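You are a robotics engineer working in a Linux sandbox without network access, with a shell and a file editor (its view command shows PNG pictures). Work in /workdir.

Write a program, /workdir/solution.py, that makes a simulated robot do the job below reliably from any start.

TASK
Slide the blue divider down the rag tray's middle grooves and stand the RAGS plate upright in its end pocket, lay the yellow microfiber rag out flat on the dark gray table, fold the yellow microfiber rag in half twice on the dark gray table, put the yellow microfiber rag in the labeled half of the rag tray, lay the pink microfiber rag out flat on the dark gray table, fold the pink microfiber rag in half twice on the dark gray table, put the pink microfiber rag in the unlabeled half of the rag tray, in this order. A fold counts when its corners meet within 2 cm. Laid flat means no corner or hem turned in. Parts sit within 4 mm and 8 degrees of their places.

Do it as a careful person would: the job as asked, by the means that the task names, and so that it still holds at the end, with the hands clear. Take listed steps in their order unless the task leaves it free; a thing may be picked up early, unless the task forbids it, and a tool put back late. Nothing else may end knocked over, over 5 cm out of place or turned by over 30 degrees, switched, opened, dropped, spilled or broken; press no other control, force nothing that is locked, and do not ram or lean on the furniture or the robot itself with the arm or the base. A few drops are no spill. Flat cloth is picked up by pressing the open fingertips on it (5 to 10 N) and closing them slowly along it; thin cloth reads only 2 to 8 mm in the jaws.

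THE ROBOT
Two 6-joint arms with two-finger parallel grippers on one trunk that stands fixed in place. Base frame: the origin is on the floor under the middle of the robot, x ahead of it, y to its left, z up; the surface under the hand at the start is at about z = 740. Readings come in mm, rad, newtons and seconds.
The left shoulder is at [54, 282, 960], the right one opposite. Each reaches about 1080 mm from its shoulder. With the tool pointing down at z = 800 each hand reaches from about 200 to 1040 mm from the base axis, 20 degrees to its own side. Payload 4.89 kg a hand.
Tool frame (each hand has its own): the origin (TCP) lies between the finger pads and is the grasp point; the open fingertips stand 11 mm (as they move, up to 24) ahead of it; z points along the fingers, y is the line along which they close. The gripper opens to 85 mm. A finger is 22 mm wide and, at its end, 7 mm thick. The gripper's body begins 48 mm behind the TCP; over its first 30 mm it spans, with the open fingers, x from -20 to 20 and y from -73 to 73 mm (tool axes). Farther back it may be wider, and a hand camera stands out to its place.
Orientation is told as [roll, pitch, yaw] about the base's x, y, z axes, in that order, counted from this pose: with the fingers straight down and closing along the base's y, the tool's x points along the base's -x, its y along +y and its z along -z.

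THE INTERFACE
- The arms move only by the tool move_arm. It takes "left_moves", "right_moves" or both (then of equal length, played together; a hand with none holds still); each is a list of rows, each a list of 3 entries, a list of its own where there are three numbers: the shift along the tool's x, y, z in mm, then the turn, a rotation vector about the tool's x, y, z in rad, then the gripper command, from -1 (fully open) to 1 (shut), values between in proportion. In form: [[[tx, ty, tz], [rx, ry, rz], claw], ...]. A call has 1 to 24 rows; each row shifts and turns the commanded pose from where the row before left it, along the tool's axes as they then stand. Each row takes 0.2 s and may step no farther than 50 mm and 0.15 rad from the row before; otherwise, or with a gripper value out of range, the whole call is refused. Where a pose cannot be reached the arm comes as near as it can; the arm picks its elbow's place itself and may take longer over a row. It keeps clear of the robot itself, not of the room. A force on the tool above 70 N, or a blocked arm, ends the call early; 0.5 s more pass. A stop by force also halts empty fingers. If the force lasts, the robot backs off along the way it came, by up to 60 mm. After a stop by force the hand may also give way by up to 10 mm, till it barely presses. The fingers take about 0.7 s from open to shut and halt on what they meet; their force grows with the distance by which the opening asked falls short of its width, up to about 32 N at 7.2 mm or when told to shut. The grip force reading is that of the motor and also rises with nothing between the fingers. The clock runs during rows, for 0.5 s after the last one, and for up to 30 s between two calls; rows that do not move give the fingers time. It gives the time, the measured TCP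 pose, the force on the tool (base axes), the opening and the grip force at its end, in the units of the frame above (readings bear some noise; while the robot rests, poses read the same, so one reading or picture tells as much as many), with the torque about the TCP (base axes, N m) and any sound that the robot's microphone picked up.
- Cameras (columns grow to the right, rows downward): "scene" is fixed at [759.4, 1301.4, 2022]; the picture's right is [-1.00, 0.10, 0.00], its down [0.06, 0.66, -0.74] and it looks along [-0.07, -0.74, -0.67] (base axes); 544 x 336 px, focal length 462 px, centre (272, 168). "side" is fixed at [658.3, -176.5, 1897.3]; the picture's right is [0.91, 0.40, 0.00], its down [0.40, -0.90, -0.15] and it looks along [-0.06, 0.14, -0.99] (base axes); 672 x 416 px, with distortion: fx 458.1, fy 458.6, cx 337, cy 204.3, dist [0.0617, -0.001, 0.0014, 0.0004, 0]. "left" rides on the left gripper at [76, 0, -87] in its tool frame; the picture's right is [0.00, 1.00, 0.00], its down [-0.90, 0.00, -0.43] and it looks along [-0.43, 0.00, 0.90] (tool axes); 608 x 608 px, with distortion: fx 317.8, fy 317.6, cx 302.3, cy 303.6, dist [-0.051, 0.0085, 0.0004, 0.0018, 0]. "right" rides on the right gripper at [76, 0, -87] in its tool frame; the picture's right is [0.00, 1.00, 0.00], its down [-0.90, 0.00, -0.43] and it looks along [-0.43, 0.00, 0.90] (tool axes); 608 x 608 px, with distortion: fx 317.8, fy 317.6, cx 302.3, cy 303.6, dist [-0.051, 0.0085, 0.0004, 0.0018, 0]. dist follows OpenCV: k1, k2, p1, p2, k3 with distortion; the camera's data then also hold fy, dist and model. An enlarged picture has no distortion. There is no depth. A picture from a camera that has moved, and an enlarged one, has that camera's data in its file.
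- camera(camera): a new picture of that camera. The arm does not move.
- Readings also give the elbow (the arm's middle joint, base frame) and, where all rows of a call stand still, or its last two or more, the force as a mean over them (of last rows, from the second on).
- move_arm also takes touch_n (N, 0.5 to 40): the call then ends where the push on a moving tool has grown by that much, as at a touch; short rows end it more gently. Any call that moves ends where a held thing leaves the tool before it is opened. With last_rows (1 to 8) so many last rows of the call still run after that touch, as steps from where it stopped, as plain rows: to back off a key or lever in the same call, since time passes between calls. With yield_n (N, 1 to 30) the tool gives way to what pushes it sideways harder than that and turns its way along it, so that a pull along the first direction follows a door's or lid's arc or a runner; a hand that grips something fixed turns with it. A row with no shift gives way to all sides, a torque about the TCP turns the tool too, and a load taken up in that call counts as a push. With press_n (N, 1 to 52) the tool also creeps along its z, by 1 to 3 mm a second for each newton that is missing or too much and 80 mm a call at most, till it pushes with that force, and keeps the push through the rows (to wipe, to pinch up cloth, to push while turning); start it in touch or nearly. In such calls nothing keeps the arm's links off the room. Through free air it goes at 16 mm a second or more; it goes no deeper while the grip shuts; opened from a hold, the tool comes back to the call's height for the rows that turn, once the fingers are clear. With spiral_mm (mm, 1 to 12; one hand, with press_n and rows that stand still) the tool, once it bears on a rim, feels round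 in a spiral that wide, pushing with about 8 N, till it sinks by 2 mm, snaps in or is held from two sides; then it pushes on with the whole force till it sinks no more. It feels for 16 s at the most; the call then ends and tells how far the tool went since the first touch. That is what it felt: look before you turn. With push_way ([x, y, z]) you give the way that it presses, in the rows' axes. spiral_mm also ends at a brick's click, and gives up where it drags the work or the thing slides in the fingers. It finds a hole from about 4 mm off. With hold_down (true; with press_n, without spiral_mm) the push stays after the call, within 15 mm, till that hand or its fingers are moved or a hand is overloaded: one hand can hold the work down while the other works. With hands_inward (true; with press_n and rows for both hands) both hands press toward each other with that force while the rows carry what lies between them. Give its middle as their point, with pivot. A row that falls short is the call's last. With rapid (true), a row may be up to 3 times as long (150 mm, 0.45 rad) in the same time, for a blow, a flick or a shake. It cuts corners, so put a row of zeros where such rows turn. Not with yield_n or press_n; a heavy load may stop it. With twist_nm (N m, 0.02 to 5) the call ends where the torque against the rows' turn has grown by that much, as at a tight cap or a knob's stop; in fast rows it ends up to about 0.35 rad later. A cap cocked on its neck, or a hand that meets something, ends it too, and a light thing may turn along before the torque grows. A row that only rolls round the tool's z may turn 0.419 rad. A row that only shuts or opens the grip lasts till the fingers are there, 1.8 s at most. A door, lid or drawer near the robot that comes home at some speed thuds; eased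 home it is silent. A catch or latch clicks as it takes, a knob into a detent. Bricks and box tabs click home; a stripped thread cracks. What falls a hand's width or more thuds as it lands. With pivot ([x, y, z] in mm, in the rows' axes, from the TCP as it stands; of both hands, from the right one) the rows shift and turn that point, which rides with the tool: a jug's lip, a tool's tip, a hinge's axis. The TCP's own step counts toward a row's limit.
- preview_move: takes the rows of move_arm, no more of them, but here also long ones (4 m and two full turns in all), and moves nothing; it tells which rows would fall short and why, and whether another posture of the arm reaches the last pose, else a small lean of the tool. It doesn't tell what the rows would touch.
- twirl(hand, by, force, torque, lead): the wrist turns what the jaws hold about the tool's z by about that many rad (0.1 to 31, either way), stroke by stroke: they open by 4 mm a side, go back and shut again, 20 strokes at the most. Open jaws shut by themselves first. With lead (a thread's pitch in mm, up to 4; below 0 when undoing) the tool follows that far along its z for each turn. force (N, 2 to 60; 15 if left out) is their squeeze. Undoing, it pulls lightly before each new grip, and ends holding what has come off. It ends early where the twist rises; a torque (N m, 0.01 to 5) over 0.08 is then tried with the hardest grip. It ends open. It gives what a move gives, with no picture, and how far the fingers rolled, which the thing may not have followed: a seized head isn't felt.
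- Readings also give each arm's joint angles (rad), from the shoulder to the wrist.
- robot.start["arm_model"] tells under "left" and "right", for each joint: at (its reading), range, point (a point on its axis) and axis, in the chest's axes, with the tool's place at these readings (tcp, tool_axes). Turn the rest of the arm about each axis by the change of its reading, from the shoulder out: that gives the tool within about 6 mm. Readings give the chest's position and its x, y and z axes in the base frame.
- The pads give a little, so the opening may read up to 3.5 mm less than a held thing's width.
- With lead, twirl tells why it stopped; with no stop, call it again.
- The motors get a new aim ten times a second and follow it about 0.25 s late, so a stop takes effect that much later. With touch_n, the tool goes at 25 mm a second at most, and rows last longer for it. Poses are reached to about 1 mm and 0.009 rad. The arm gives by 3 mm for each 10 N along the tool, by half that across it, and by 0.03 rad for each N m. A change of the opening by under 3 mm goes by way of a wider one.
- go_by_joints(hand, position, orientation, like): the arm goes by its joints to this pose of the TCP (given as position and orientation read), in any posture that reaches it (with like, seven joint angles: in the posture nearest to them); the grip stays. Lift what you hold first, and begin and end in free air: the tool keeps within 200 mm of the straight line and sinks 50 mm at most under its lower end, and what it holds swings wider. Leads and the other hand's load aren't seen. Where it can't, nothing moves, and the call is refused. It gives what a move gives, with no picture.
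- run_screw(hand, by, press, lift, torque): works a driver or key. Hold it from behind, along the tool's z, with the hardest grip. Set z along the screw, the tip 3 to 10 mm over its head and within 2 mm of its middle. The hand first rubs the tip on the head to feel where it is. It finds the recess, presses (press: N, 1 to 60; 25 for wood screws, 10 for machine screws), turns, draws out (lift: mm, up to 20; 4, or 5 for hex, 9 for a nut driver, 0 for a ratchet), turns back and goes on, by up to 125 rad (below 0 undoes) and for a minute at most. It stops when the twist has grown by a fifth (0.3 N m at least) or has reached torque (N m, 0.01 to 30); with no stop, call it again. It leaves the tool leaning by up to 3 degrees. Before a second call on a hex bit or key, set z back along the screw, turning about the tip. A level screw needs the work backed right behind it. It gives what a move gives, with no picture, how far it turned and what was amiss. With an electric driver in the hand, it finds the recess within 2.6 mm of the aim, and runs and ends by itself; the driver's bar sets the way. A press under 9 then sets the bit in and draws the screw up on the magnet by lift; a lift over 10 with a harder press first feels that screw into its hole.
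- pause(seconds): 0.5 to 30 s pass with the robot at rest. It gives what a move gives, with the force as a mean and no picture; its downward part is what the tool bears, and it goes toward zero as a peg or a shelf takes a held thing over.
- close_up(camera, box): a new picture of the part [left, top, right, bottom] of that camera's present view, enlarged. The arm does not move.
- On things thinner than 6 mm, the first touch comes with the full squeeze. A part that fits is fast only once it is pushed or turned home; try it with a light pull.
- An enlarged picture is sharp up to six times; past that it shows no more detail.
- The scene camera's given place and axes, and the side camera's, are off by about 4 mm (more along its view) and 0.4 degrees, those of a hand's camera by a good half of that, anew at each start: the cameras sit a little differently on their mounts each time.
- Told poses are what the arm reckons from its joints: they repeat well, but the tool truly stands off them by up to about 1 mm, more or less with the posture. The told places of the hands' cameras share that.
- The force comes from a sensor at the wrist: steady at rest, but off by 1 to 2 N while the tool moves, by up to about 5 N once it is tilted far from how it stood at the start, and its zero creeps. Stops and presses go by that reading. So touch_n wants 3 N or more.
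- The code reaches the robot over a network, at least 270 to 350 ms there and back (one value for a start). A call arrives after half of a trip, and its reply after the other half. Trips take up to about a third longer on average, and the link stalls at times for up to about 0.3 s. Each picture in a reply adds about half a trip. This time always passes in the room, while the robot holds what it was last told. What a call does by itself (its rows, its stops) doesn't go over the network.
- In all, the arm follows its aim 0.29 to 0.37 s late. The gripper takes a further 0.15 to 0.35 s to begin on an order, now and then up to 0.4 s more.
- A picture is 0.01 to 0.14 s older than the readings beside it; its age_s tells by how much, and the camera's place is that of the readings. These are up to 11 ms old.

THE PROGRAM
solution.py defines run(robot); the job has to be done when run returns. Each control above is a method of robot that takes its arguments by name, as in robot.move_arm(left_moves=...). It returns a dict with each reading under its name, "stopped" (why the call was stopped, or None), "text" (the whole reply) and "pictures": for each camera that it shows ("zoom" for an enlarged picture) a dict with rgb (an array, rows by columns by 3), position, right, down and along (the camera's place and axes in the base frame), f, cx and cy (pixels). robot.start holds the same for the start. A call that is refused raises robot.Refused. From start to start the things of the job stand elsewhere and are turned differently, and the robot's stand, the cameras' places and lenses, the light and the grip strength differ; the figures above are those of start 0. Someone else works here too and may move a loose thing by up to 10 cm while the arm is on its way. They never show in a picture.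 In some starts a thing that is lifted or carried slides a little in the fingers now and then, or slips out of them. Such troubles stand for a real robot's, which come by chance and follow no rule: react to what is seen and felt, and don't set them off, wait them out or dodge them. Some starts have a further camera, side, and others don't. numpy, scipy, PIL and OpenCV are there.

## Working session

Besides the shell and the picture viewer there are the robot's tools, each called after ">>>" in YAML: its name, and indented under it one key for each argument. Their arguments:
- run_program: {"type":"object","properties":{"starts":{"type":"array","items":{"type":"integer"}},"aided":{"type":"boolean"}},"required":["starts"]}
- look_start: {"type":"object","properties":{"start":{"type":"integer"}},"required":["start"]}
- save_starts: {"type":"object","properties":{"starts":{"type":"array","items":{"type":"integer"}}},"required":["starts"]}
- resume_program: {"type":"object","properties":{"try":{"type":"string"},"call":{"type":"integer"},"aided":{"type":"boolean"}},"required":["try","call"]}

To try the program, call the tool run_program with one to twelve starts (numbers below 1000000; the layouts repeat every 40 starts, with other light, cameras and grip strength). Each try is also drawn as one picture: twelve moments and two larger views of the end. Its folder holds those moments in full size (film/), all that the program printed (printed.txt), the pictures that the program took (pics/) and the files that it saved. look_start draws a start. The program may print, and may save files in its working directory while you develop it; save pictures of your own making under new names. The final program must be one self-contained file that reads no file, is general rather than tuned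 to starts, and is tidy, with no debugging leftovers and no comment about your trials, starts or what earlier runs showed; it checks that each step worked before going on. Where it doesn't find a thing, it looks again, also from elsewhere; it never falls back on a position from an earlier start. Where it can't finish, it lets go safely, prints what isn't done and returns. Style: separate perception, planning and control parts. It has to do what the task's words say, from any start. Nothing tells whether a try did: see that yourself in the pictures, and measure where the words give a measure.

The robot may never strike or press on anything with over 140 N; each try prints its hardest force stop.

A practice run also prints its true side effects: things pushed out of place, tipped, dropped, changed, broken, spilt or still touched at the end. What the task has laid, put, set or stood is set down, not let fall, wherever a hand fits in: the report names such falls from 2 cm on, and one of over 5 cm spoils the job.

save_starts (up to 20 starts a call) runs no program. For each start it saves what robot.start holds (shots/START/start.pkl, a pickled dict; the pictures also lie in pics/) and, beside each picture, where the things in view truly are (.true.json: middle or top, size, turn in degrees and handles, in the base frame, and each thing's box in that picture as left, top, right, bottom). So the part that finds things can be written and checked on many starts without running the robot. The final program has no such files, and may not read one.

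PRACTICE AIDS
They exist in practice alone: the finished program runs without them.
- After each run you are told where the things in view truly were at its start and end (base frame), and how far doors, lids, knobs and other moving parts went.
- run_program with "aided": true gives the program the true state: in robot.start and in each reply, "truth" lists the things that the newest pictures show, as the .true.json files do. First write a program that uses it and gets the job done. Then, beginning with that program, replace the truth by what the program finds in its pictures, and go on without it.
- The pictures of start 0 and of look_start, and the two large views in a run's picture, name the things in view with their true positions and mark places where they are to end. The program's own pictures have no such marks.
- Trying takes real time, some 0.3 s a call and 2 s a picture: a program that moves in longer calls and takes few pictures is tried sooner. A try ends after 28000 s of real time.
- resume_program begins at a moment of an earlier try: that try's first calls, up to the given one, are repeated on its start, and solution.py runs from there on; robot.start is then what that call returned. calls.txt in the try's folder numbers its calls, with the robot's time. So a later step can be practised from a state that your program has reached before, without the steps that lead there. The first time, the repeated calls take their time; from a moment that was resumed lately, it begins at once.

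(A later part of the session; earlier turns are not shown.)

```bash
cd /workdir; cat dev/devlog.py dev/head.py dev/t_r.py dev/t_b.py dev/fv.py dev/res.sh build.py; ls runs/043_start* -d; ls runs/$(ls runs | grep 043 | head -1)
```

```text
import os,re,time,pickle,cv2,sys,numpy as np
n=int(re.search(r'start(\d+)',os.getcwd()).group(1)) if 'start' in os.getcwd() else 0
var=n//40; opt={}; seen={}; truth={}; _f=[None]; count=[0]; robot=None
np.set_printoptions(precision=1,suppress=True,linewidth=200)
def note(*a):
    if _f[0] is None: _f[0]=open('log.txt','a') if 'runs' in os.getcwd() else sys.stdout
    print(*a,file=_f[0],flush=True)
def moved(arms,paths,rows,why,options):
    r=arms.reading; f=sys._getframe(2)
    while f.f_code.co_name in('move','must','go','rise'): f=f.f_back
    ex=[l for l in r['text'].split('\n') if not re.match(r'(left_|right_|chest|clock|left joints|right joints|stops so far|hardest press)',l)]
    note(f"[{r['clock']:.1f} #{robot.calls}] {f.f_code.co_name}:{f.f_lineno} n={rows}",*options,*[f"{h[0]} {np.round(r[h+'_position']).astype(int).tolist()} F{r[h+'_ft_force']} w{r[h+'_gripper_width']}" for h in paths],*[e[:170] for e in ex])
class Spy:
    def __init__(s,r):
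        global robot
        s.r=r; s.start=r.start; s.Refused=r.Refused; s.calls=0; robot=s; truth.update({t['name']:t for t in r.start.get('truth',[])})
    def __getattr__(s,k):
        def call(**kw):
            s.calls+=1; out=getattr(s.r,k)(**kw); truth.update({t['name']:t for t in out.get('truth',[])})
            if out.get('pictures'): s.pic=list(out['pictures'].values())[0]
            return out
        return call
def keep(name,colour=None):
    count[0]+=1; nm=f'{count[0]:02d}_{name}'
    pickle.dump((robot.pic,dict(truth)),open(nm+'.pkl','wb')); cv2.imwrite(nm+'.jpg',robot.pic['rgb'][...,::-1])
    t=truth.get(f'{colour} microfiber rag')
    if t:
        oc=seen[name]=np.array(t['own_corners']); d=np.linalg.norm(oc[:,None]-oc[None],axis=-1)
        note('TOP',n,nm,t['lies_open'],int(t['top_z']),str(oc.astype(int).tolist()).replace(' ',''),'sides',[int(d[i,i-1]) for i in range(4)],'max',int(d.max()))
    else: note('TOP',n,nm)
def snap(arms,name,colour='yellow',hands=('left','right')):
    p=np.mean([arms.pose(h).point for h in hands],0); P=arms.look.__func__.__globals__['Picture']
    sc=P((robot.start if 'scene' in robot.start.get('pictures',{}) else scene_start())['pictures']['scene']); arms.look('scene',sc.box_round([p+d for d in([0,0,30],[0,0,-170],[120,0,0],[-120,0,0],[0,140,-80],[0,-140,-80])])); keep(name,colour)
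def layout(): return {t['name']:t for t in pickle.load(open(f'/workdir/shots/{n%40}/truth.pkl','rb'))}
def ticket(name='/workdir/tmp/ticket'):
    import fcntl
    with open(name,'r+') as f:
        fcntl.flock(f,fcntl.LOCK_EX); k=int(f.read() or 0); f.seek(0); f.write(str(k+1)); f.truncate()
    return k
def scene_start(): return pickle.load(open(f'/workdir/shots/{n%40}/start.pkl','rb'))
def corners(colour='yellow'): return np.array(truth[f'{colour} microfiber rag']['own_corners'])
def result(*a):
    with open('/workdir/tmp/results.txt','a') as f: print(os.path.basename(os.getcwd()),*a,file=f)

def cached(run,name):
    import glob
    return pickle.load(open(glob.glob(f'/workdir/runs/{run}/*_{name}.pkl')[0],'rb'))
def spread(c): return int(np.linalg.norm(c[:,None]-c[None],axis=-1).max())
def rel(c): return str((c-c.mean(0)).round().astype(int).tolist()).replace(' ','')

def caller(): return sys._getframe(2).f_code.co_name.replace('_','')[:10]

import types,pickle
class TrueScene:
    def __init__(s):
        T=s.T=dev.layout(); tab=np.array(T['dark gray table']['top']); s.table=types.SimpleNamespace(front=tab[0]-300,back=tab[0]+300,left=tab[1]+615,right=tab[1]-615)
        dv=T['tray divider']; tr=T['rag tray']
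        s.tray=Block(np.array(tr['centre'][:2]),np.radians(tr['yaw']),np.array([196,393,50.])); s.holder=Block((np.array(dv['centre'])+T['label plate']['centre'])[:2]/2,np.radians(dv['yaw']),np.array([210,75,dev.opt.get("holder",64.)]))
        s.blocks=[s.tray,s.holder]; s.spot,s.fold_y=work_places(s.table,s.blocks)
    def half_middle(s,half): return np.array(s.T[half+' half of the rag tray']['top'][:2])
def prefix(robot):
    A=Arms(dev.Spy(robot)); S=TrueScene()
    return A,S,{c:ClothWork(A,S,c,np.array(S.T[c+' microfiber rag']['centre'][:2])) for c in('yellow','pink')}
def park(W):
    v=W.view(); t=W.scene.table; g=np.array([t.back-15-(v.outline[:,0].max()-v.middle[0]),max(v.middle[1],W.scene.holder.outline[:,1].max()+150)])
    if v.outline[:,0].min()<t.front+350: W.slide(v.middle,g,0.,LEFT)
def pairs(c):
    c=c.astype(float); d=lambda i,j:np.linalg.norm((c[i]-c[j])[:2]); i=min((1,2,3),key=lambda j:d(0,j)); out=[]
    for a,b in sorted([(0,i),tuple(k for k in (1,2,3) if k!=i)],key=lambda p:c[p[0],1]):
        a,b=(a,b) if c[a,2]>c[b,2] else (b,a); out.append((c[a]-c[b]).astype(int).tolist())
    return str(out).replace(' ','')
def report():
    for k,c in sorted(dev.seen.items(),key=lambda kc:kc[0]):
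        if k=='fold1': dev.result('F1',pairs(c))
        elif k[:4] in('fold','tray') and dev.spread(c)<280: c=c[np.argsort(c[:,2])]; dev.result(k,str((c[1:]-c[0]).astype(int).tolist()).replace(' ',''),f'xy{dev.spread(c[:,:2])}/{dev.spread(c)}')
def away(W):
    v=W.view(); A=W.arms; t=W.scene.table; c=v.centroid; p=lambda h,s=0,rows=1: held_at('left',c,h,0.,opening=80*(1-s),rows=rows)
    A.go({'left':p(70)}); A.must({'left':[p(6)]}); A.must({'left':[p(6,0,4),*(p(6,s) for s in np.linspace(0,1,7)[1:])]},press_n=9)
    A.must({'left':[p(260,1),held_at('left',[t.front+150,t.left+230],260,0.)]}); A.move({'left':[held_at('left',[t.front+150,t.left+230],200,0.,opening=85,rows=5)]})

def drop_test(A,S,p,rng):
    W=PartWork(A,S,p); W.take_from_holder(); a=A.aim('right'); b=unwound('right',aloft('right',grip_pose(p,p.seated(S.tray),W.flip),CARRY_Z)); m=a.toward(b,rng.uniform(.05,1.05))
    A.must({'right':[m,m.but(opening=14)]}); A.loaded.clear(); A.robot.pause(seconds=1)
    A.look_from('right',viewpoint('right',at_height(m.point[:2]+[40,0],740),300)); dev.keep('drop_wide_'+p.name)
    t=dev.truth[{'divider':'tray divider','plate':'label plate'}[p.name]]; dev.result('drop',p.name,t['centre'],t['yaw'],t['tilt'])
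    if t['centre'][2]>700:
        for yaw in (-.9,.9): A.look_from('right',overhead('right',np.array(t['centre']),190,yaw)); dev.keep('drop_'+p.name)
def run(robot):
    A=Arms(dev.Spy(robot)); S=Scene(A)
    try:
        retried(S.survey); home=S.tray; pickle.dump(A.fixes,open('fixes.pk','wb'))
        for p in (DIVIDER,PLATE):
            if dev.var>=2: drop_test(A,S,p,np.random.default_rng(dev.n+int(p.length)))
            else: retried(PartWork(A,S,p).install,5)
        if norm(S.tray.middle-home.middle)>20:
            S.find_tray(); A.rub({'right':shift_path(S.tray,home)},60,12); S.find_tray(); dev.result('back',S.tray.middle-home.middle)
        dev.result('done',A.reading['clock'])
    except Trouble as e: dev.note('TROUBLE',e); dev.result('TROUBLE',e); A.look('right'); dev.keep('trouble')
    A.loaded.clear()
    try:
        S.choose_work_places(); WW={c:ClothWork(A,S,c,S.find_rag(c)) for c in('yellow','pink')}; W=WW['pink' if dev.var%2 else 'yellow']; C=W.colour[0].upper()
        park(WW['pink'])
        if dev.var%2: away(WW['yellow'])
        v=W.lay_flat(); dev.result('flat',dev.corners(W.colour)[:,2]-740,A.reading['clock'])
        v=W.fold(v,-AHEAD,1); dev.seen['fold1']=dev.seen['fold_'+C]; v=W.fold(v,LEFT,2); W.stow(v,unit([1,1]),not dev.var%2)
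    except Trouble as e: dev.note('TROUBLE',e); dev.result('TROUBLE',e)
    report()
def run(robot):
    A=Arms(dev.Spy(robot)); S=Scene(A)
    try:
        retried(S.survey); S.holder=S.holder._replace(size=np.array([210,75,64.])); S.choose_work_places()
        T=dev.layout(); WW={c:ClothWork(A,S,c,np.array(T[c+' microfiber rag']['centre'][:2])) for c in('yellow','pink')}; W=WW['pink' if dev.var%2 else 'yellow']; C=W.colour[0].upper()
        park(WW['pink'])
        if dev.var%2: away(WW['yellow'])
        v=W.lay_flat(); dev.result('flat',dev.corners(W.colour)[:,2]-740,A.reading['clock'])
        v=W.fold(v,-AHEAD,1); dev.seen['fold1']=dev.seen['fold_'+C]; v=W.fold(v,LEFT,2); W.stow(v,unit([1,1]),not dev.var%2)
    except Trouble as e: dev.note('TROUBLE',e); dev.result('TROUBLE',e)
    report()
import sys,glob; sys.path.insert(0,'/workdir/dev'); from tv import *
def pick(d):
    fs=sorted(glob.glob(f'/workdir/runs/{d}/*.pkl')); out=[]
    for i,f in enumerate(fs):
        if '_fold_' in f: out+=[fs[i-1],f]
    return out+[f for f in fs if '_tray_' in f]
def one(f,half):
    pic,tr=pickle.load(open(f,'rb'))[:2]; c='pink' if '_P' in f[-7:] else 'yellow'; t=tr[f'{c} microfiber rag']; oc=np.array(t['own_corners'])
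    P=L.Picture(pic); o=L.rag_outline(P,c,np.array(t['centre'][:2]),260,2.); m=(o.min(0)+o.max(0))/2; h=np.ptp(o,axis=0).max()/2+14
    T=L.TopView(P,m,h,grain=h/half); im=T.rgb[...,::-1].copy()
    for q in oc:
        p=T.pixel(P.on_level(P.pixels(q),742)).astype(int); cv2.circle(im,tuple(map(int,p)),2,(255,0,0),-1); cv2.putText(im,f'{int(q[2]-740)}',tuple(map(int,p+[4,-4])),0,.35,(255,255,255),1)
    return cv2.resize(im,(2*half,2*half))
if __name__=='__main__':
    half=int(sys.argv[1]); fs=[]; ims=[]
    for d in sys.argv[2:]:
        p=pick(d); p=p[:5]; fs+=p+['']*(5-len(p)); ims+=[one(f,half) for f in p]+[np.zeros((2*half,2*half,3),np.uint8)]*(5-len(p))
    mont(ims,5,'/workdir/v/a.png',1,[f.split('start')[-1][:-4] for f in fs])
#!/bin/bash
sort -s -k1,1 /workdir/tmp/results.txt | sed 's/^[0-9]*_start//; s/np.float64//g; s/array//g' | awk '{k=$1; $1=""; if(k!=p){printf "\n%s:",k; p=k}; printf "%s;",$0}' | cut -c1-${1:-600}; echo
import sys,glob,re
final='final' in sys.argv; tail=[a for a in sys.argv[1:] if a.endswith('.py')]
files=sorted(glob.glob('/workdir/src/[a-f]*.py'))+(tail or sorted(glob.glob('/workdir/src/g*.py')))
s=''.join(open(f).read() for f in files)
if final: s=''.join(l for l in s.splitlines(True) if not l.rstrip().endswith('#dev'))
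else: s=s.replace('\nTABLE_Z = ',"import sys; sys.path.insert(0,'/workdir/dev'); import devlog as dev\nTABLE_Z = ",1)
open('/workdir/solution.py','w').write(s); compile(s,'solution.py','exec'); print(len(s.splitlines()),'lines')
runs/043_start1
runs/043_start124
runs/043_start139
runs/043_start17
runs/043_start18
runs/043_start2
runs/043_start45
runs/043_start46
runs/043_start48
runs/043_start9
runs/043_start91
runs/043_start98
01_holder.jpg
01_holder.pkl
02_park_P.jpg
02_park_P.pkl
03_layflat_Y.jpg
03_layflat_Y.pkl
04_layflat_Y.jpg
04_layflat_Y.pkl
05_layflat_Y.jpg
05_layflat_Y.pkl
06_layflat_Y.jpg
06_layflat_Y.pkl
07_layflat_Y.jpg
07_layflat_Y.pkl
08_toedge_Y.jpg
08_toedge_Y.pkl
09_hang_Y.jpg
09_hang_Y.pkl
10_free_Y.jpg
10_free_Y.pkl
11_free_Y.jpg
11_free_Y.pkl
12_fold_Y.jpg
12_fold_Y.pkl
13_toedge_Y.jpg
13_toedge_Y.pkl
14_toedge_Y.jpg
14_toedge_Y.pkl
15_hang_Y.jpg
15_hang_Y.pkl
16_free_Y.jpg
16_free_Y.pkl
17_free_Y.jpg
17_free_Y.pkl
18_fold_Y.jpg
18_fold_Y.pkl
19_toedge_Y.jpg
19_toedge_Y.pkl
20_toedge_Y.jpg
20_toedge_Y.pkl
21_toedge_Y.jpg
21_toedge_Y.pkl
22_tray_Y.jpg
22_tray_Y.pkl
calls.txt
film
film.png
log.txt
pics
printed.txt
solution.py
```

```bash
cd /workdir; cat src/b3_blocks.py src/c_kin.py
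```

```text
# ---------------------------------------------------------------- perception: table, tray, holder and parts

TABLE_SIZE = np.array([600.0, 1230.0])
TRAY_SIZE = np.array([384.0, 196.0, 48.5])
HOLDER_SIZE = np.array([210.0, 75.0, 28.0])
CAMERA_DOUBT = np.array([2.5, 2.5, 2.5, 0.005, 0.005, 0.005])


class Table(NamedTuple):
    front: float
    left: float
    half = TABLE_SIZE / 2

    @property
    def back(self):
        return self.front + TABLE_SIZE[0]

    @property
    def middle(self):
        return np.array([self.front, self.left]) + self.half * [1, -1]

    @property
    def wall(self):
        return Block(np.array([self.back + 110, self.middle[1]]), 0.0, np.array([200.0, 4000.0, 2000.0]))


def brightness(rgb):
    return rgb.astype(np.float32).mean(-1)


def darkness(rgb):
    return -brightness(rgb)


def coldness(rgb):
    return rgb[..., 2].astype(np.float32) - rgb[..., 0]


def woodiness(rgb):
    rags = cv2.dilate((colour_mask(rgb, "yellow") | colour_mask(rgb, "pink")).astype(np.uint8), np.ones((5, 5)))
    return np.clip(-coldness(rgb), 0, None) * (1 - rags)


class Part(NamedTuple):
    """A flat part: where it stands in the holder, where it goes along the tray, and how deep it is gripped."""
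    name: str
    length: float
    thickness: float
    feature: Callable
    in_holder: float
    in_tray: float
    seat_top: float
    grip: float

    def upright(self, middle, angle, top):
        return Block(middle[:2], angle, np.array([self.length, self.thickness, top]))

    def standing(self, holder):
        return self.upright(holder.world([0, self.in_holder, 0]), holder.angle, 64.0)

    def seated(self, tray):
        return self.upright(tray.world([self.in_tray, 0, 0]), tray.angle - np.pi / 2, self.seat_top)


PART_HEIGHT = 58.0
DIVIDER = Part("divider", 188.0, 4.0, coldness, -22.0, 0.0, 61.0, 28.0)
PLATE = Part("plate", 70.0, 5.0, darkness, 22.0, 195.2, 69.0, 23.0)


def table_edge(picture, outward, span, along):
    """How far along `outward`, within the span, the colour changes most all along this stretch of the table's plane."""
    places = np.arange(*span, 0.5)
    points = at_height(np.outer(places, outward)[:, None] + np.outer(np.linspace(*along, 60), abs(across(outward))), TABLE_Z)
    colours = picture.colours(points, picture.rgb.astype(np.float32))
    change = ndimage.gaussian_filter1d(colours, 3, axis=0, order=1) / (ndimage.gaussian_filter1d(colours, 3, axis=0) + 10)
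    shown = ndimage.minimum_filter1d(picture.shows(points), 25, axis=0)
    at, steepness = steepest_drops(norm(np.median(change * shown[..., None], axis=1))[None].cumsum(1) * -1, 0.5)
    if steepness[0] < 0.02:
        raise Trouble("the table's edge is not in view")
    return span[0] + 0.5 * at[0]


def search_block(picture, feature, size, middle, half):
    """Where a top of this size stands out most from its ground, and what share of its outline shows there."""
    grain = 3.0
    top = TopView(picture, middle, half, TABLE_Z + size[2], grain)
    image = cv2.GaussianBlur(feature(top.rgb), (0, 0), 1.0)
    slope = -np.stack(np.gradient(image), -1) * cv2.erode(top.shown.astype(np.uint8), np.ones((7, 7)))[..., None]
    slope = (slope / np.hypot(norm(slope), 6)[..., None]).astype(np.float32)
    radius = int(norm(size[:2]) / 2 / grain) + 2
    best = (-1.0, None)
    for angle in np.arange(0, np.pi, 2 * grain / size[0]):
        kernel = np.zeros((2 * radius + 1, 2 * radius + 1, 2), np.float32)
        corners = rectangle(np.zeros(2), angle, *size[:2]) / grain
        for a, b in zip(np.roll(corners, 1, 0), corners):
            rows, columns = np.round(radius - np.linspace(a, b, int(norm(b - a)))).astype(int).T
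            kernel[rows, columns] = across(unit(b - a))
        score = sum(cv2.filter2D(slope[..., i], -1, kernel[..., i], borderType=cv2.BORDER_CONSTANT) for i in (0, 1))
        at = np.unravel_index(score.argmax(), score.shape)
        if score[at] / norm(kernel).sum() > best[0]:
            best = score[at] / norm(kernel).sum(), Block(top.points[at], angle, size)
    return best[::-1]


class Edges(NamedTuple):
    """Pixels on the edges of a block's top, with the side (0 to 3, in quarter turns) that each belongs to."""
    picture: Picture
    pixels: np.ndarray
    sides: np.ndarray

    def offsets(self, block, fix=np.zeros(6)):
        """How far outside the block's outline these edges lie."""
        points = self.picture.corrected(fix).on_level(self.pixels, TABLE_Z + block.size[2]) - block.middle
        return (points * direction(block.angle + self.sides * np.pi / 2)).sum(-1) - block.size[self.sides % 2] / 2

    def confirm(self, block, tolerance, fix=np.zeros(6)):
        """Whether edges lie on the block's outline both along and across it."""
        agree = self.sides[abs(self.offsets(block, fix)) < tolerance]
        return min((agree % 2 == 0).sum(), (agree % 2 == 1).sum()) >= 12


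def steepest_drops(profiles, smoothing):
    """For each profile, where it falls most steeply, in steps, and how steeply."""
    drop = -ndimage.gaussian_filter1d(profiles, smoothing, axis=1, order=1, mode="nearest")
    at = drop[:, 1:-1].argmax(1) + 1
    before, peak, after = (drop[np.arange(len(at)), at + i] for i in (-1, 0, 1))
    inner = peak > np.maximum(drop[:, 0], drop[:, -1])
    return at + 0.5 * (after - before) / np.maximum(2 * peak - before - after, 1e-6) * inner, peak * inner


def find_edges(picture, feature, block, reach):
    """The top's edges within this reach of where they are expected, on the sides whose faces the camera can't see."""
    image, z = feature(picture.rgb), TABLE_Z + block.size[2]
    step = 0.4 * (picture.eye[2] - z) / picture.focal[0]
    offsets = np.arange(-reach, reach, step)
    shares = np.linspace(-1, 1, 50)
    pixels, sides = [np.zeros((0, 2))], [np.zeros(0, int)]
    for side in range(4):
        outward, half = direction(block.angle + side * np.pi / 2), block.size[side % 2] / 2
        if (picture.eye[:2] - block.middle) @ outward > half + 1:
            continue
        extent = block.size[1 - side % 2] / 2
        line = block.middle + outward * half + np.outer(shares * (extent - min(12, extent * 0.6)), across(outward))
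        points = at_height(line[:, None] + np.outer(offsets, outward), z)
        at, drop = steepest_drops(picture.colours(points, image), 2.0)
        good = picture.shows(points).all(1) & (drop > max(1.2, 0.3 * np.percentile(drop, 75)))
        if block.size is TRAY_SIZE and side % 2 == 0 and reach > 4:
            good &= abs(shares) > 0.48
        pixels.append(picture.pixels(at_height(line + np.outer(at * step - reach, outward), z))[good])
        sides.append(np.full(good.sum(), side))
    return Edges(picture, np.vstack(pixels), np.hstack(sides))


def fit_edges(views, block, doubt=CAMERA_DOUBT * 1e-3):
    """The block's place and the camera's fix, within its doubt, that suit the edges of all views best."""
    def placed(x):
        return Block(block.middle + x[:2], block.angle + x[2] / 100, block.size)

    def misfit(x):
        return np.hstack([*(edges.offsets(placed(x), x[3:] * doubt) for edges in views), 0.3 * x[3:], 0.01 * x[:3]])

    x = optimize.least_squares(misfit, np.zeros(9), loss="soft_l1", f_scale=0.25).x
    return placed(x), x[3:] * doubt


def measure_block(picture, feature, block, tolerance=1.5):
    """The block's exact place, from a rough one; None unless its edges show both along and across."""
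    for reach in (9, 9, 3):
        edges = find_edges(picture, feature, block, reach)
        block, _ = fit_edges([edges], block)
    return block if edges.confirm(block, tolerance) else None


def camera_fix(pictures, tray):
    """How the camera truly sits on the hand, from views of the tray all round; None if they don't agree."""
    fix = np.zeros(6)
    for reach in (22, 8, 3):
        views = [find_edges(picture.corrected(fix), brightness, tray, reach)._replace(picture=picture) for picture in pictures]
        tray, fix = fit_edges(views, tray, CAMERA_DOUBT)
    return (fix, tray) if all(edges.confirm(tray, 0.8, fix) for edges in views) else None


def pocket_contrast(picture, tray):
    """How much the pocket's frame stands out from the table at the end of the tray that its angle points to."""
    def level(spans):
        points = [[[u, v, 30] for span in spans for v in np.linspace(*span, 10)] for u in np.arange(199, 201.6, 0.5)]
        return np.median(brightness(picture.colours(tray.world(points))), axis=1) + 5

    return np.log(level([(-34, 34)]) / level([(-62, -48), (48, 62)])).max()


def divider_contrast(picture, holder):
    """How much bluer than the rest it is where the divider would stand in the holder."""
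    points = [[[u, v, 62] for u in (-80, -70, -60, -50, 50, 60, 70, 80)] for v in np.arange(-30, -14, 0.5)]
    return np.median(coldness(picture.colours(holder.world(points))), axis=1).max()


# ---------------------------------------------------------------- planning: the arms

ARM_BASE = {"left": np.array([60.0, 420.0, 960.0]), "right": np.array([60.0, -420.0, 960.0])}
UPPER_ARM, FOREARM = 425.0, 392.0
WRIST_RANGE = 2.98


class Posture(NamedTuple):
    spare_reach: float
    swivel: float
    roll: float
    links: np.ndarray


def posture(hand, pose):
    """The arm's elbow-up posture for a pose, with its wrist, forearm and upper arm as balls (x, y, z, radius)."""
    mirror = np.array([1.0, -SIDE[hand], 1.0])
    axes = pose.axes
    tool_x, tool_z = mirror * axes[:, 0], mirror * axes[:, 2]
    wrist = mirror * (pose.point - ARM_BASE[hand]) - 242 * tool_z
    swivel = heading(wrist) - np.arcsin(min(1.0, 134 / norm(wrist[:2])))
    out = np.array([np.cos(swivel), np.sin(swivel), 0.0])
    inward = np.array([-out[1], out[0], 0.0])
    link = unit(np.cross(tool_z, inward))
    joint = wrist - 100 * link
    span = np.hypot(joint @ out, joint[2])
    bend = np.arccos(np.clip((UPPER_ARM ** 2 + span ** 2 - FOREARM ** 2) / (2 * UPPER_ARM * span), -1, 1))
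    rise = np.arctan2(joint[2], joint @ out) + bend
    elbow = UPPER_ARM * (np.cos(rise) * out + np.sin(rise) * UP)
    forearm = np.linspace(joint - 127 * inward, elbow, 5)
    upper_arm = np.linspace(0 * elbow, elbow, 7)[:5] + 138 * inward
    balls = ARM_BASE[hand] + mirror * np.vstack([wrist, joint, joint - 64 * inward, forearm, upper_arm])
    roll = np.arctan2(-tool_x @ np.cross(tool_z, link), -tool_x @ link)
    return Posture(UPPER_ARM + FOREARM - span, swivel, roll, np.column_stack([balls, np.full(len(balls), 62.0)]))


def hand_balls(pose):
    """The gripper and its camera as balls (x, y, z, radius)."""
    half = pose.opening / 2
    balls = np.array([[0, s * y, z, r] for s in (1, -1) for y, z, r in (
        (half + 3, tip_reach(pose.opening) - 12, 12), (half + 12, -20, 17), (34 + 0.4 * half, -60, 24))]
        + [[0, 0, -100, 44], [0, 0, -150, 48], [0, 0, -195, 50], [76, 0, -95, 34]], float)
    balls[:, :3] = pose.point + balls[:, :3] @ pose.axes.T
    return balls


def clearance(poses):
    """The gap between the two arms."""
    a, b = (np.vstack([hand_balls(poses[h]), posture(h, poses[h]).links]) for h in HANDS)
    return (norm(a[:, None, :3] - b[None, :, :3]) - a[:, None, 3] - b[None, :, 3]).min()


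def unwound(hand, pose):
    """The same pose with the yaw that the wrist reaches without passing its stop."""
    arm = posture(hand, pose)
    yaw = SIDE[hand] * (arm.roll - arm.swivel)
    return pose._replace(yaw=yaw + wrap(pose.yaw - yaw))


def within_reach(hand, pose):
    arm = posture(hand, pose)
    wrist, joint = arm.links[:2, :3]
    cramped = (UPPER_ARM + FOREARM - arm.spare_reach < (160 if joint[2] > 905 else 178)
               or norm(wrist[:2] - ARM_BASE[hand][:2]) < 170)
    on_trunk = arm.links[1:4, 0].min() < 235 and joint[2] < 865
    return arm.spare_reach > 14 and abs(arm.roll) < WRIST_RANGE and not cramped and not on_trunk


def clear_of(blocks, hand, pose):
    balls = np.vstack([hand_balls(pose), posture(hand, pose).links])
    return all((block.distance(balls[:, :3]) > balls[:, 3]).all() for block in blocks)


def reaching(hand, make, sideways=None, most=0.75):
    """make(lean) with the least lean toward the arm's base that brings it in reach.

    With sideways, the wrist leans only along that line."""
    way = unit(ARM_BASE[hand][:2] - make(UPRIGHT).point[:2])
    if sideways is not None:
        way = sideways * np.sign(sideways @ way)
    for amount in np.arange(0, most, 0.05):
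        pose = make(way * amount)
        if posture(hand, pose).spare_reach > 20:
            break
    return pose


def steps(starts, paths, length=45.0, angle=0.135):
    """Cuts paths (hand: poses, played together) into rows of at most this length and angle."""
    now = dict(starts)
    for goals in itertools.zip_longest(*paths.values()):
        goals = {h: now[h].but() if g is None else unwound(h, g) for h, g in zip(paths, goals)}
        count = int(np.ceil(max(
            max(g.rows, norm(g.point - now[h].point) / length,
                np.hypot(g.yaw - now[h].yaw, norm(g.lean - now[h].lean)) / angle)
            for h, g in goals.items())))
        for row in range(1, count + 1):
            yield {**now, **{h: now[h].toward(g, row / count) for h, g in goals.items()}}
        now.update(goals)


def passable(starts, paths, gap=8.0):
    """Whether the arms reach all along these paths and keep clear of each other."""
    if not all(within_reach(h, pose) for h, path in paths.items() for pose in path[1:]):
        return False
    gap = min(gap, clearance(starts) - 1)
    return all(clearance(row) > gap and all(abs(posture(h, row[h]).roll) < WRIST_RANGE + 0.05 for h in paths)
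               for row in steps(starts, paths, 60, 0.4))


def untwisted(hand, path):
    """Whether the wrist can follow the path's yaws without a turn the long way round."""
    return np.ptp([unwound(hand, pose).yaw - pose.yaw for pose in path]) < 0.1


def followable(hand, path, blocks=()):
    return untwisted(hand, path) and all(within_reach(hand, pose) and clear_of(blocks, hand, pose) for pose in path)


TRAVEL_Z = 860.0


def rest_pose(hand, others=()):
    """Where an idle hand waits, well aside of these poses of the other one."""
    aside = max([430.0, *(SIDE[hand] * pose.point[1] + 350 for pose in others)])
    return Pose(np.array([480.0, SIDE[hand] * aside, 1000.0]))


def aloft(hand, pose, z=TRAVEL_Z, shift=UPRIGHT):
    """The pose, shifted and raised to z at least, and leant as far as it takes to stay in reach."""
    moved = pose.but(point=pose.point + at_height(shift, 0)).above(z)
    return reaching(hand, lambda more: moved.but(lean=pose.lean + more))


def ways_through_air(starts, goals):
    """Paths to the goals, the shortest first: straight, with the hands drawn apart to turn, by way of rest."""
    rise = {h: aloft(h, starts[h], np.clip(goals[h].point[2], TRAVEL_Z - 30, TRAVEL_Z)) for h in goals}
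    over = {h: aloft(h, goals[h], TRAVEL_Z - 30) for h in goals}
    yield {h: [rise[h], over[h], goals[h]] for h in goals}

    def apart(poses, by):
        left, right = (poses.get(h, starts[h]).point[:2] for h in HANDS)
        return {h: aloft(h, poses[h], shift=unit(left - right) * SIDE[h] * by) for h in goals}

    for by in (50, 110):
        first, second = apart(rise, by), apart(over, by)
        yield {h: [rise[h], first[h], second[h], over[h], goals[h]] for h in goals}
    first, second = apart(rise, 40), apart(over, 40)
    yield {h: [rise[h], first[h], rest_pose(h).but(opening=goals[h].opening), second[h], goals[h]] for h in goals}
```

```bash
cd /workdir; cat src/d0_part_plan.py; grep -h "TOP" runs/043_start{1,17,18,45}/log.txt | grep -E "fold_|tray_|toedge" | cut -c1-170 | head -50; python3 dev/fv.py 130 043_start{1,17,18,45}
```

```text
# ---------------------------------------------------------------- planning: looking, sliding and the flat parts

WIDE_VIEWS = [{h: Pose(np.array([x, SIDE[h] * y, 1180.0]), 0.0, AHEAD * 0.2) for h in HANDS}
              for x, y in ((560, 300), (620, 380), (500, 240))]


def held_at(hand, xy, height, yaw, lean=UPRIGHT, opening=0.0, rows=1):
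    return reaching(hand, lambda more: tips_at(xy, height, yaw, lean + more, opening, rows))


def viewpoint(hand, target, distance, yaw=0.0):
    """The open hand that points at the target from this far, as upright as its reach allows."""
    return reaching(hand, lambda lean: Pose(target - Pose(None, yaw, lean).axes[:, 2] * distance, yaw, lean))


def overhead(hand, point, distance, yaw):
    """The viewpoint, at about this yaw, that has the camera over the point."""
    poses = [viewpoint(hand, point + at_height(direction(yaw + slew) * 76, 0), distance, yaw + slew)
             for slew in (0, 0.35, -0.35)]
    return next((pose for pose in poses if within_reach(hand, pose)), poses[0])


def crosswise(block):
    """The yaw across the block at which the camera is on the robot's side."""
    return min(wrap(block.angle + np.array([0.5, -0.5]) * np.pi), key=abs)


def lookouts(table):
    """Hands and viewpoints from which all of the table is seen."""
    for x, y in ((260, -330), (340, -30), (260, 330), (400, -400), (400, 330), (160, 30)):
        hand = "left" if y > 0 else "right"
        yield hand, viewpoint(hand, at_height([table.front + x, y], TABLE_Z), 400)


def standing_at(hand, xy, yaw, opening, splay=0.0):
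    """Open fingertips that stand level just over the table; the wrist leans only across their closing line."""
    sideways = direction(yaw)
    lean = reaching(hand, lambda more: tips_at(xy, 70, yaw, sideways * splay + more, opening), sideways).lean
    return tips_at(xy, 6, yaw, lean, opening)


def both_ways(way):
    """The two yaws at which the fingers close along this way, the smaller first."""
    return sorted(wrap(closing_along(way) + np.array([0, np.pi])), key=abs)


def slide_path(hand, places, swing, line):
    """Open fingertips, set down along this line, shift a thing to the second place, turn it and shift it on."""
    start, pivot, goal = places
    stops = ([(xy, 0) for xy in np.linspace(start, pivot, 3)]
             + [(pivot, twist) for twist in np.linspace(0, swing, 2 + int(abs(swing) / 0.4))[1:]] + [(goal, swing)])
    paths = [[standing_at(hand, xy, yaw + twist, 84) for xy, twist in stops] for yaw in both_ways(line)]
    return min((path for path in paths if followable(hand, path)), default=None,
               key=lambda path: abs(path[0].yaw + path[-1].yaw))


def shift_path(block, goal):
    """Open fingertips, set on the holder between its parts or on the tray's floor, take it to the goal."""
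    if block.size is HOLDER_SIZE:
        spots, height, lines = [[0, 6, 0]], HOLDER_SIZE[2], [0]
    else:
        spots, height, lines = [[96, 0, 0], [-96, 0, 0]], 3, [0, np.pi / 2]
    spot = min(spots, key=lambda spot: norm(block.world(spot) - ARM_BASE["right"]))
    start, end = block.world(spot)[:2], goal.world(spot)[:2]
    for line in lines:
        path = slide_path("right", (start, end, end), wrap(goal.angle - block.angle), direction(block.angle + line))
        if path:
            return [pose.raised(height) for pose in path]
    raise Trouble("it is too far away to be drawn nearer")


def grip_pose(part, block, flip=0.0):
    """The upright hand that holds the part by the middle of its top edge."""
    return Pose(at_height(block.middle, TABLE_Z + block.size[2] - part.grip + tip_reach(part.thickness)),
                block.angle + flip, UPRIGHT, 0.0)


def reach_shift(pose, block, others, table):
    """The least shift of the block over free table that brings the pose, which goes with it, well within reach."""
    if posture("right", pose).spare_reach > 15:
        return None
    nearer = unit(ARM_BASE["right"][:2] - pose.point[:2])
    for distance, slew in itertools.product(range(10, 200, 10), (0, 0.4, -0.4, 0.8, -0.8, 1.1, -1.1)):
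        shift = turned(nearer, slew) * distance
        outline = block.shifted(shift).outline
        swept = hull(np.vstack([block.outline, outline]))
        if (posture("right", pose.but(point=pose.point + at_height(shift, 0))).spare_reach > 25
                and (abs(outline - table.middle) < table.half).all()
                and all(gap_between(swept, other.outline) > 4 for other in others)):
            return shift
    raise Trouble("there is no room to draw it nearer")


def plan_flips(part, standing, goal):
    """Whether the hand is turned round where it takes the part and where it puts it. The plate's front ends outward."""
    options = []
    for flips in itertools.product((0.0, np.pi), repeat=2):
        poses = [unwound("right", grip_pose(part, block, flip)) for block, flip in zip((standing, goal), flips)]
        if all(within_reach("right", pose) for pose in poses):
            travel = abs(poses[0].yaw - poses[1].yaw) + 0.3 * abs(poses[0].yaw)
            options.append((part is PLATE and flips[0] != flips[1], travel, flips))
    if not options:
        raise Trouble(f"the hand doesn't reach the {part.name} upright")
    return min(options)[-1]
TOP 1 08_toedge_Y 0.98 747 [[378,-122,737],[387,167,731],[678,168,741],[675,-124,741]] sides [297, 289, 291, 292] max 417
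TOP 1 12_fold_Y 0.49 751 [[407,-120,744],[410,165,742],[412,171,741],[408,-122,742]] sides [3, 285, 6, 293] max 293
TOP 1 13_toedge_Y 0.52 751 [[712,-61,743],[423,-59,742],[417,-57,741],[714,-61,741]] sides [2, 289, 6, 297] max 297
TOP 1 14_toedge_Y 0.51 751 [[675,-61,743],[387,-59,739],[384,-57,731],[677,-61,742]] sides [2, 288, 8, 293] max 293
TOP 1 18_fold_Y 0.26 757 [[416,-78,741],[411,-75,748],[412,-74,744],[414,-72,742]] sides [6, 9, 4, 3] max 9
TOP 1 19_toedge_Y 0.27 758 [[617,33,741],[617,28,748],[616,28,744],[614,28,742]] sides [5, 8, 4, 2] max 8
TOP 1 20_toedge_Y 0.26 758 [[582,55,741],[582,51,748],[582,50,744],[579,50,742]] sides [5, 8, 4, 3] max 8
TOP 1 21_toedge_Y 0.27 758 [[577,57,741],[577,53,749],[577,53,744],[575,52,742]] sides [5, 8, 5, 3] max 8
TOP 1 22_tray_Y 0.25 794 [[731,-431,745],[745,-474,751],[737,-460,745],[732,-456,745]] sides [25, 45, 17, 6] max 45
TOP 17 08_toedge_Y 0.99 747 [[513,-74,741],[520,222,741],[810,221,741],[811,-72,741]] sides [298, 296, 290, 293] max 418
TOP 17 09_toedge_Y 0.99 745 [[483,-72,728],[488,223,738],[783,217,741],[775,-76,741]] sides [292, 295, 295, 293] max 416
TOP 17 10_toedge_Y 0.98 745 [[484,-73,728],[483,221,735],[778,221,741],[775,-74,741]] sides [291, 294, 295, 295] max 415
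TOP 17 14_fold_Y 0.52 751 [[512,-71,743],[508,220,744],[504,221,741],[511,-73,741]] sides [3, 291, 5, 294] max 294
TOP 17 15_toedge_Y 0.52 752 [[806,-61,743],[511,-51,744],[510,-55,741],[808,-63,741]] sides [3, 295, 5, 298] max 298
TOP 17 16_toedge_Y 0.52 752 [[774,-64,743],[481,-52,737],[481,-56,733],[776,-65,741]] sides [3, 293, 5, 295] max 295
TOP 17 20_fold_Y 0.27 758 [[527,-78,742],[516,-69,748],[516,-71,744],[525,-74,743]] sides [4, 15, 4, 9] max 15
TOP 17 21_toedge_Y 0.27 759 [[710,105,742],[710,91,748],[711,93,744],[709,100,743]] sides [5, 15, 4, 7] max 15
TOP 17 22_toedge_Y 0.27 759 [[679,126,742],[680,113,748],[682,114,744],[679,121,743]] sides [5, 14, 4, 7] max 14
TOP 17 23_toedge_Y 0.27 759 [[678,126,742],[677,115,748],[680,115,744],[678,122,743]] sides [4, 12, 5, 7] max 12
TOP 17 24_tray_Y 0.27 763 [[993,-500,745],[1008,-506,751],[1014,-509,745],[992,-514,745]] sides [14, 17, 9, 22] max 22
TOP 18 09_toedge_Y 0.96 756 [[467,-70,741],[474,224,741],[751,228,744],[763,-61,741]] sides [296, 294, 277, 289] max 411
TOP 18 10_toedge_Y 0.99 746 [[436,-68,728],[445,224,740],[739,212,745],[727,-78,741]] sides [291, 292, 294, 290] max 413
TOP 18 11_toedge_Y 0.98 746 [[437,-71,726],[433,222,727],[722,225,744],[725,-68,741]] sides [288, 293, 289, 293] max 411
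TOP 18 15_fold_Y 0.51 750 [[462,-67,743],[458,222,743],[460,228,741],[458,-67,741]] sides [4, 289, 6, 295] max 295
TOP 18 16_toedge_Y 0.52 752 [[763,-53,742],[470,-63,743],[464,-60,741],[760,-58,741]] sides [5, 293, 7, 296] max 299
TOP 18 17_toedge_Y 0.51 751 [[729,-55,742],[436,-64,740],[432,-62,734],[726,-60,741]] sides [5, 293, 7, 294] max 297
TOP 18 21_fold_Y 0.26 760 [[458,-54,741],[457,-55,746],[455,-53,744],[459,-53,743]] sides [2, 5, 3, 4] max 5
TOP 18 22_toedge_Y 0.27 759 [[663,98,741],[664,99,746],[665,96,744],[661,98,743]] sides [2, 5, 3, 4] max 5
TOP 18 23_toedge_Y 0.27 760 [[624,100,741],[625,100,746],[625,97,744],[622,99,743]] sides [3, 5, 3, 3] max 5
TOP 18 24_tray_Y 0.28 769 [[717,-268,745],[742,-273,745],[742,-279,745],[713,-271,745]] sides [5, 25, 6, 30] max 30
TOP 45 08_toedge_P 0.98 754 [[421,167,741],[416,-124,741],[711,-133,741],[695,152,752]] sides [274, 291, 295, 285] max 417
TOP 45 09_toedge_P 0.99 752 [[394,169,740],[390,-121,724],[674,-145,741],[679,140,752]] sides [286, 290, 285, 285] max 420
TOP 45 10_toedge_P 0.97 752 [[385,167,726],[393,-123,722],[672,-134,741],[664,151,752]] sides [280, 290, 279, 285] max 416
TOP 45 14_fold_P 0.52 753 [[406,148,743],[427,-141,744],[425,-146,741],[407,149,741]] sides [2, 289, 6, 295] max 295
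TOP 45 15_toedge_P 0.51 754 [[407,-44,742],[699,-72,744],[703,-75,741],[407,-42,741]] sides [2, 293, 5, 297] max 297
TOP 45 16_toedge_P 0.51 753 [[380,-47,731],[668,-75,744],[672,-79,741],[388,-42,725]] sides [11, 289, 6, 286] max 293
TOP 45 20_fold_P 0.26 757 [[408,-71,756],[415,-77,742],[414,-76,744],[414,-62,744]] sides [16, 16, 2, 14] max 16
TOP 45 21_toedge_P 0.26 758 [[612,47,756],[612,53,743],[612,53,744],[600,44,744]] sides [17, 14, 1, 15] max 17
TOP 45 22_toedge_P 0.27 757 [[574,46,756],[575,53,743],[574,52,745],[563,43,744]] sides [16, 14, 2, 14] max 16
TOP 45 23_tray_P 0.24 786 [[674,-283,745],[641,-282,746],[647,-285,746],[642,-297,747]] sides [34, 33, 6, 13] max 34
```

View /workdir/v/a.png

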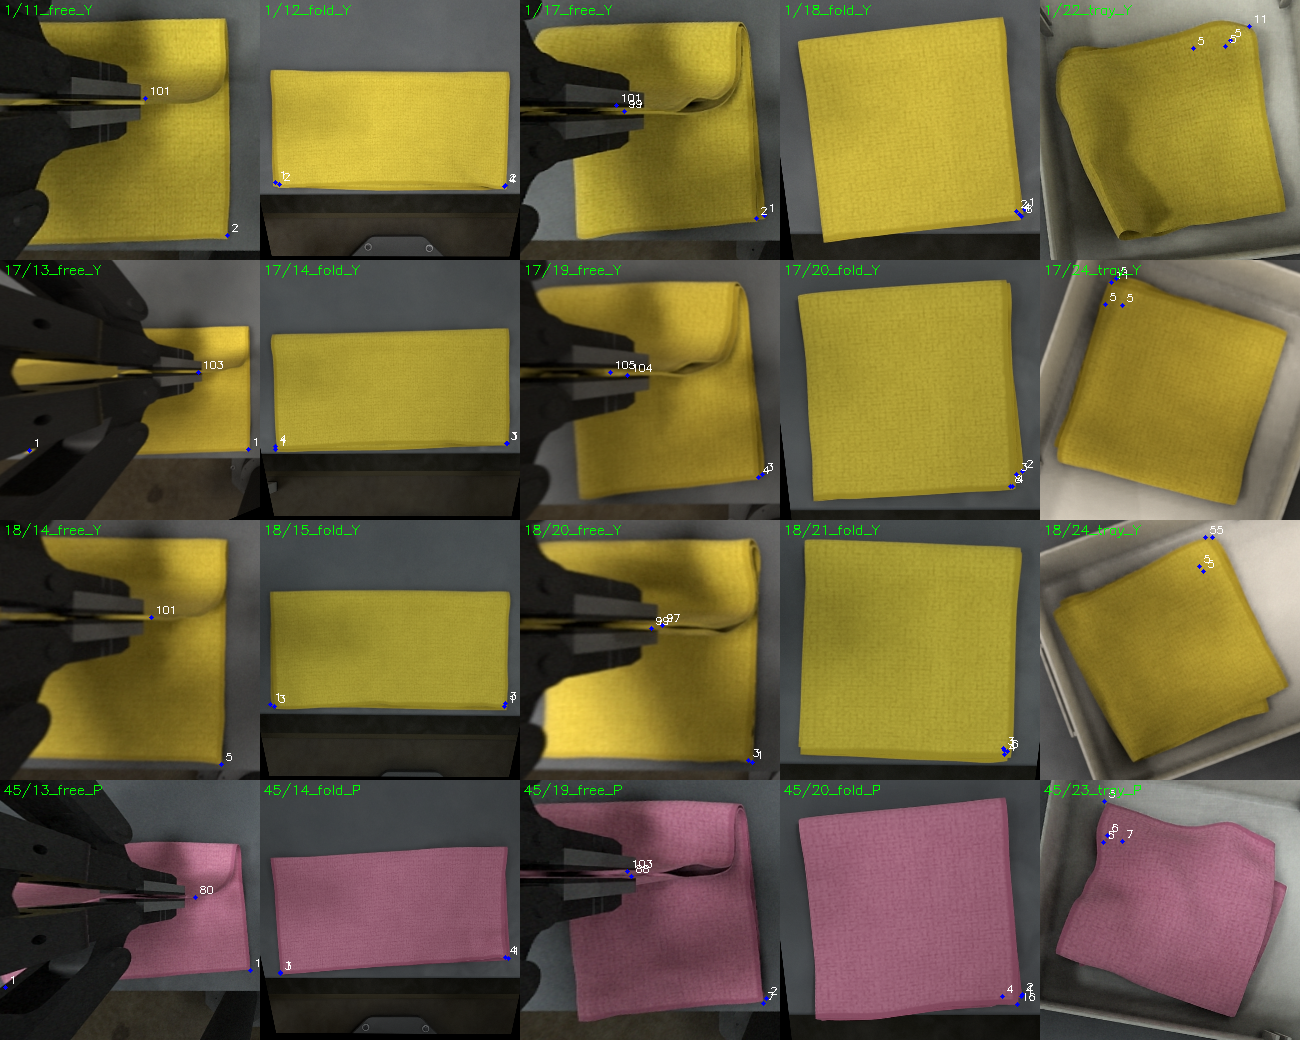

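```bash
cd /workdir; bash dev/res.sh 420; grep -l "left the tool" runs/0[34]*/log.txt | wc -l; grep -h "left the tool" runs/0[34]*/log.txt | awk '{print $3}' | sed 's/:.*//' | sort | uniq -c; grep -h -i "slip\|someone\|moved" runs/0[34]*/printed.txt | head
```

```text
1: flat [1. 1. 1. 1.] 137.5; free [-4.5 -0.5] [-2.5 -2.2]; free [ -6.6 -18.1] [ 5.9 -18. ]; F1 [[-1,2,2],[-2,-6,1]]; fold_Y [[-2,6,1],[-4,4,3],[-5,3,7]] xy6/9; tray_Y [[6,-29,0],[1,-25,0],[14,-43,6]] xy45/45;
124: flat [1. 3. 1. 1.] 206.7; free [ 8.3 20.4] [-3.4 13.7]; free [-7.6 -9.9] [ 3.1 -13.8]; F1 [[11,-7,2],[1,-5,2]]; fold_P [[-2,3,1],[-9,5,5],[-10,8,7]] xy12/14; tray_P [[17,-16,3],[9,6,3],[17,-14,8]] xy23/23;
139: flat [ 1. 1. 1. 14.] 165.7; free [-2.4 5.2] [-2.8 -6.2]; free [9.5 9.9] [2.5 7.5]; F1 [[-2,4,1],[2,0,3]]; fold_P [[-2,3,1],[-8,3,3],[-9,3,4]] xy9/10; tray_P [[1,-14,3],[11,-3,14],[9,0,17]] xy16/21;
17: flat [1. 1. 1. 1.] 144.3; free [-1.8 3.9] [-4. -0.5]; free [ -4.4 -16.5] [ 11.2 -17.8]; F1 [[1,2,2],[4,-1,3]]; fold_Y [[-2,4,1],[-11,7,2],[-11,9,6]] xy14/15; tray_Y [[21,-9,0],[-1,-14,0],[15,-6,6]] xy22/22;
18: flat [1. 1. 5. 1.] 166.9; free [-1.1 6.8] [-6.8 3. ]; free [-2.6 7.1] [-1.2 7.4]; F1 [[4,0,2],[-2,-6,2]]; fold_Y [[1,1,2],[-3,1,3],[-1,-1,5]] xy4/5; tray_Y [[25,-5,0],[25,-11,0],[-4,-3,0]] xy30/30;
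2: flat [ 1. 12. 1. 1.] 125.6; free [-1.3 5.7] [-3.5 -4. ]; free [6.5 6.5] [5.1 1.7]; F1 [[-3,1,1],[0,-8,10]]; fold_Y [[-1,4,2],[-11,8,3],[-8,13,17]] xy15/22; tray_Y [[22,-3,0],[25,-13,1],[13,-9,22]] xy28/28;
45: flat [ 1. 1. 1. 12.] 153.7; free [-10.5 -14.6] [ 10.8 -19.2]; free [-10.1 -27.3] [ -2.6 -24.2]; F1 [[2,5,3],[-1,-1,2]]; fold_P [[-1,1,2],[-1,15,2],[-7,6,14]] xy15/16; tray_P [[-33,1,1],[-27,-2,1],[-32,-14,2]] xy34/34;
46: flat [1. 1. 1. 1.] 170.7; free [-9.2 -6.6] [-4.1 -9.1]; free [-5.9 0.5] [-5. 5.2]; F1 [[2,5,2],[-7,-4,1]]; fold_P [[-1,-1,2],[-7,3,2],[-7,-2,3]] xy7/7; tray_P [[21,-1,1],[5,-5,1],[10,-8,2]] xy21/21;
48: flat [ 1. 10. 1. 2.] 309.2; free [ 3.2 20.8] [-18.5 12.3]; free [10.5 18.1] [-2.8 17.2]; F1 [[11,-2,2],[-9,4,2]]; fold_P [[-1,-1,2],[-1,9,7],[-4,0,10]] xy10/11; tray_P [[10,7,5],[15,1,10],[6,2,13]] xy15/18;
9: flat [ 2. 16. 1. 1.] 145.8; free [-3.9 1.1] [-3.5 -6. ]; free [-5. 1.7] [-6.2 -0.2]; F1 [[-1,0,2],[2,-7,15]]; fold_Y [[2,1,2],[-2,2,3],[17,14,15]] xy22/26; tray_Y [[17,18,12],[15,29,19],[-15,15,23]] xy33/37;
91: flat [3. 1. 2. 1.] 143.7; free [-6.5 -0.8] [-6.5 -1.5]; free [-7.1 -8.4] [ 2.4 -8.6]; F1 [[-2,2,1],[2,-2,2]]; fold_Y [[-7,3,2],[0,2,2],[-7,4,5]] xy8/9; tray_Y [[79,11,0],[64,17,3],[75,15,4]] xy79/79;
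98: flat [ 1. 1. 13. 1.] 184.1; free [ 0.9 30.9] [-20.5 23.6]; free [-6.7 -4.1] [-4.7 -1.3]; F1 [[-9,-3,0],[-2,-9,5]]; fold_Y [[2,-5,1],[-8,-1,4],[-4,-1,5]] xy10/11; tray_Y [[24,-4,0],[24,-12,0],[17,-12,0]] xy26/26;

66
      1 aim
      1 clamp
      3 in
      1 insert
    104 rub
     11 slide
      1 spread_by_corners
      2 stroke
```

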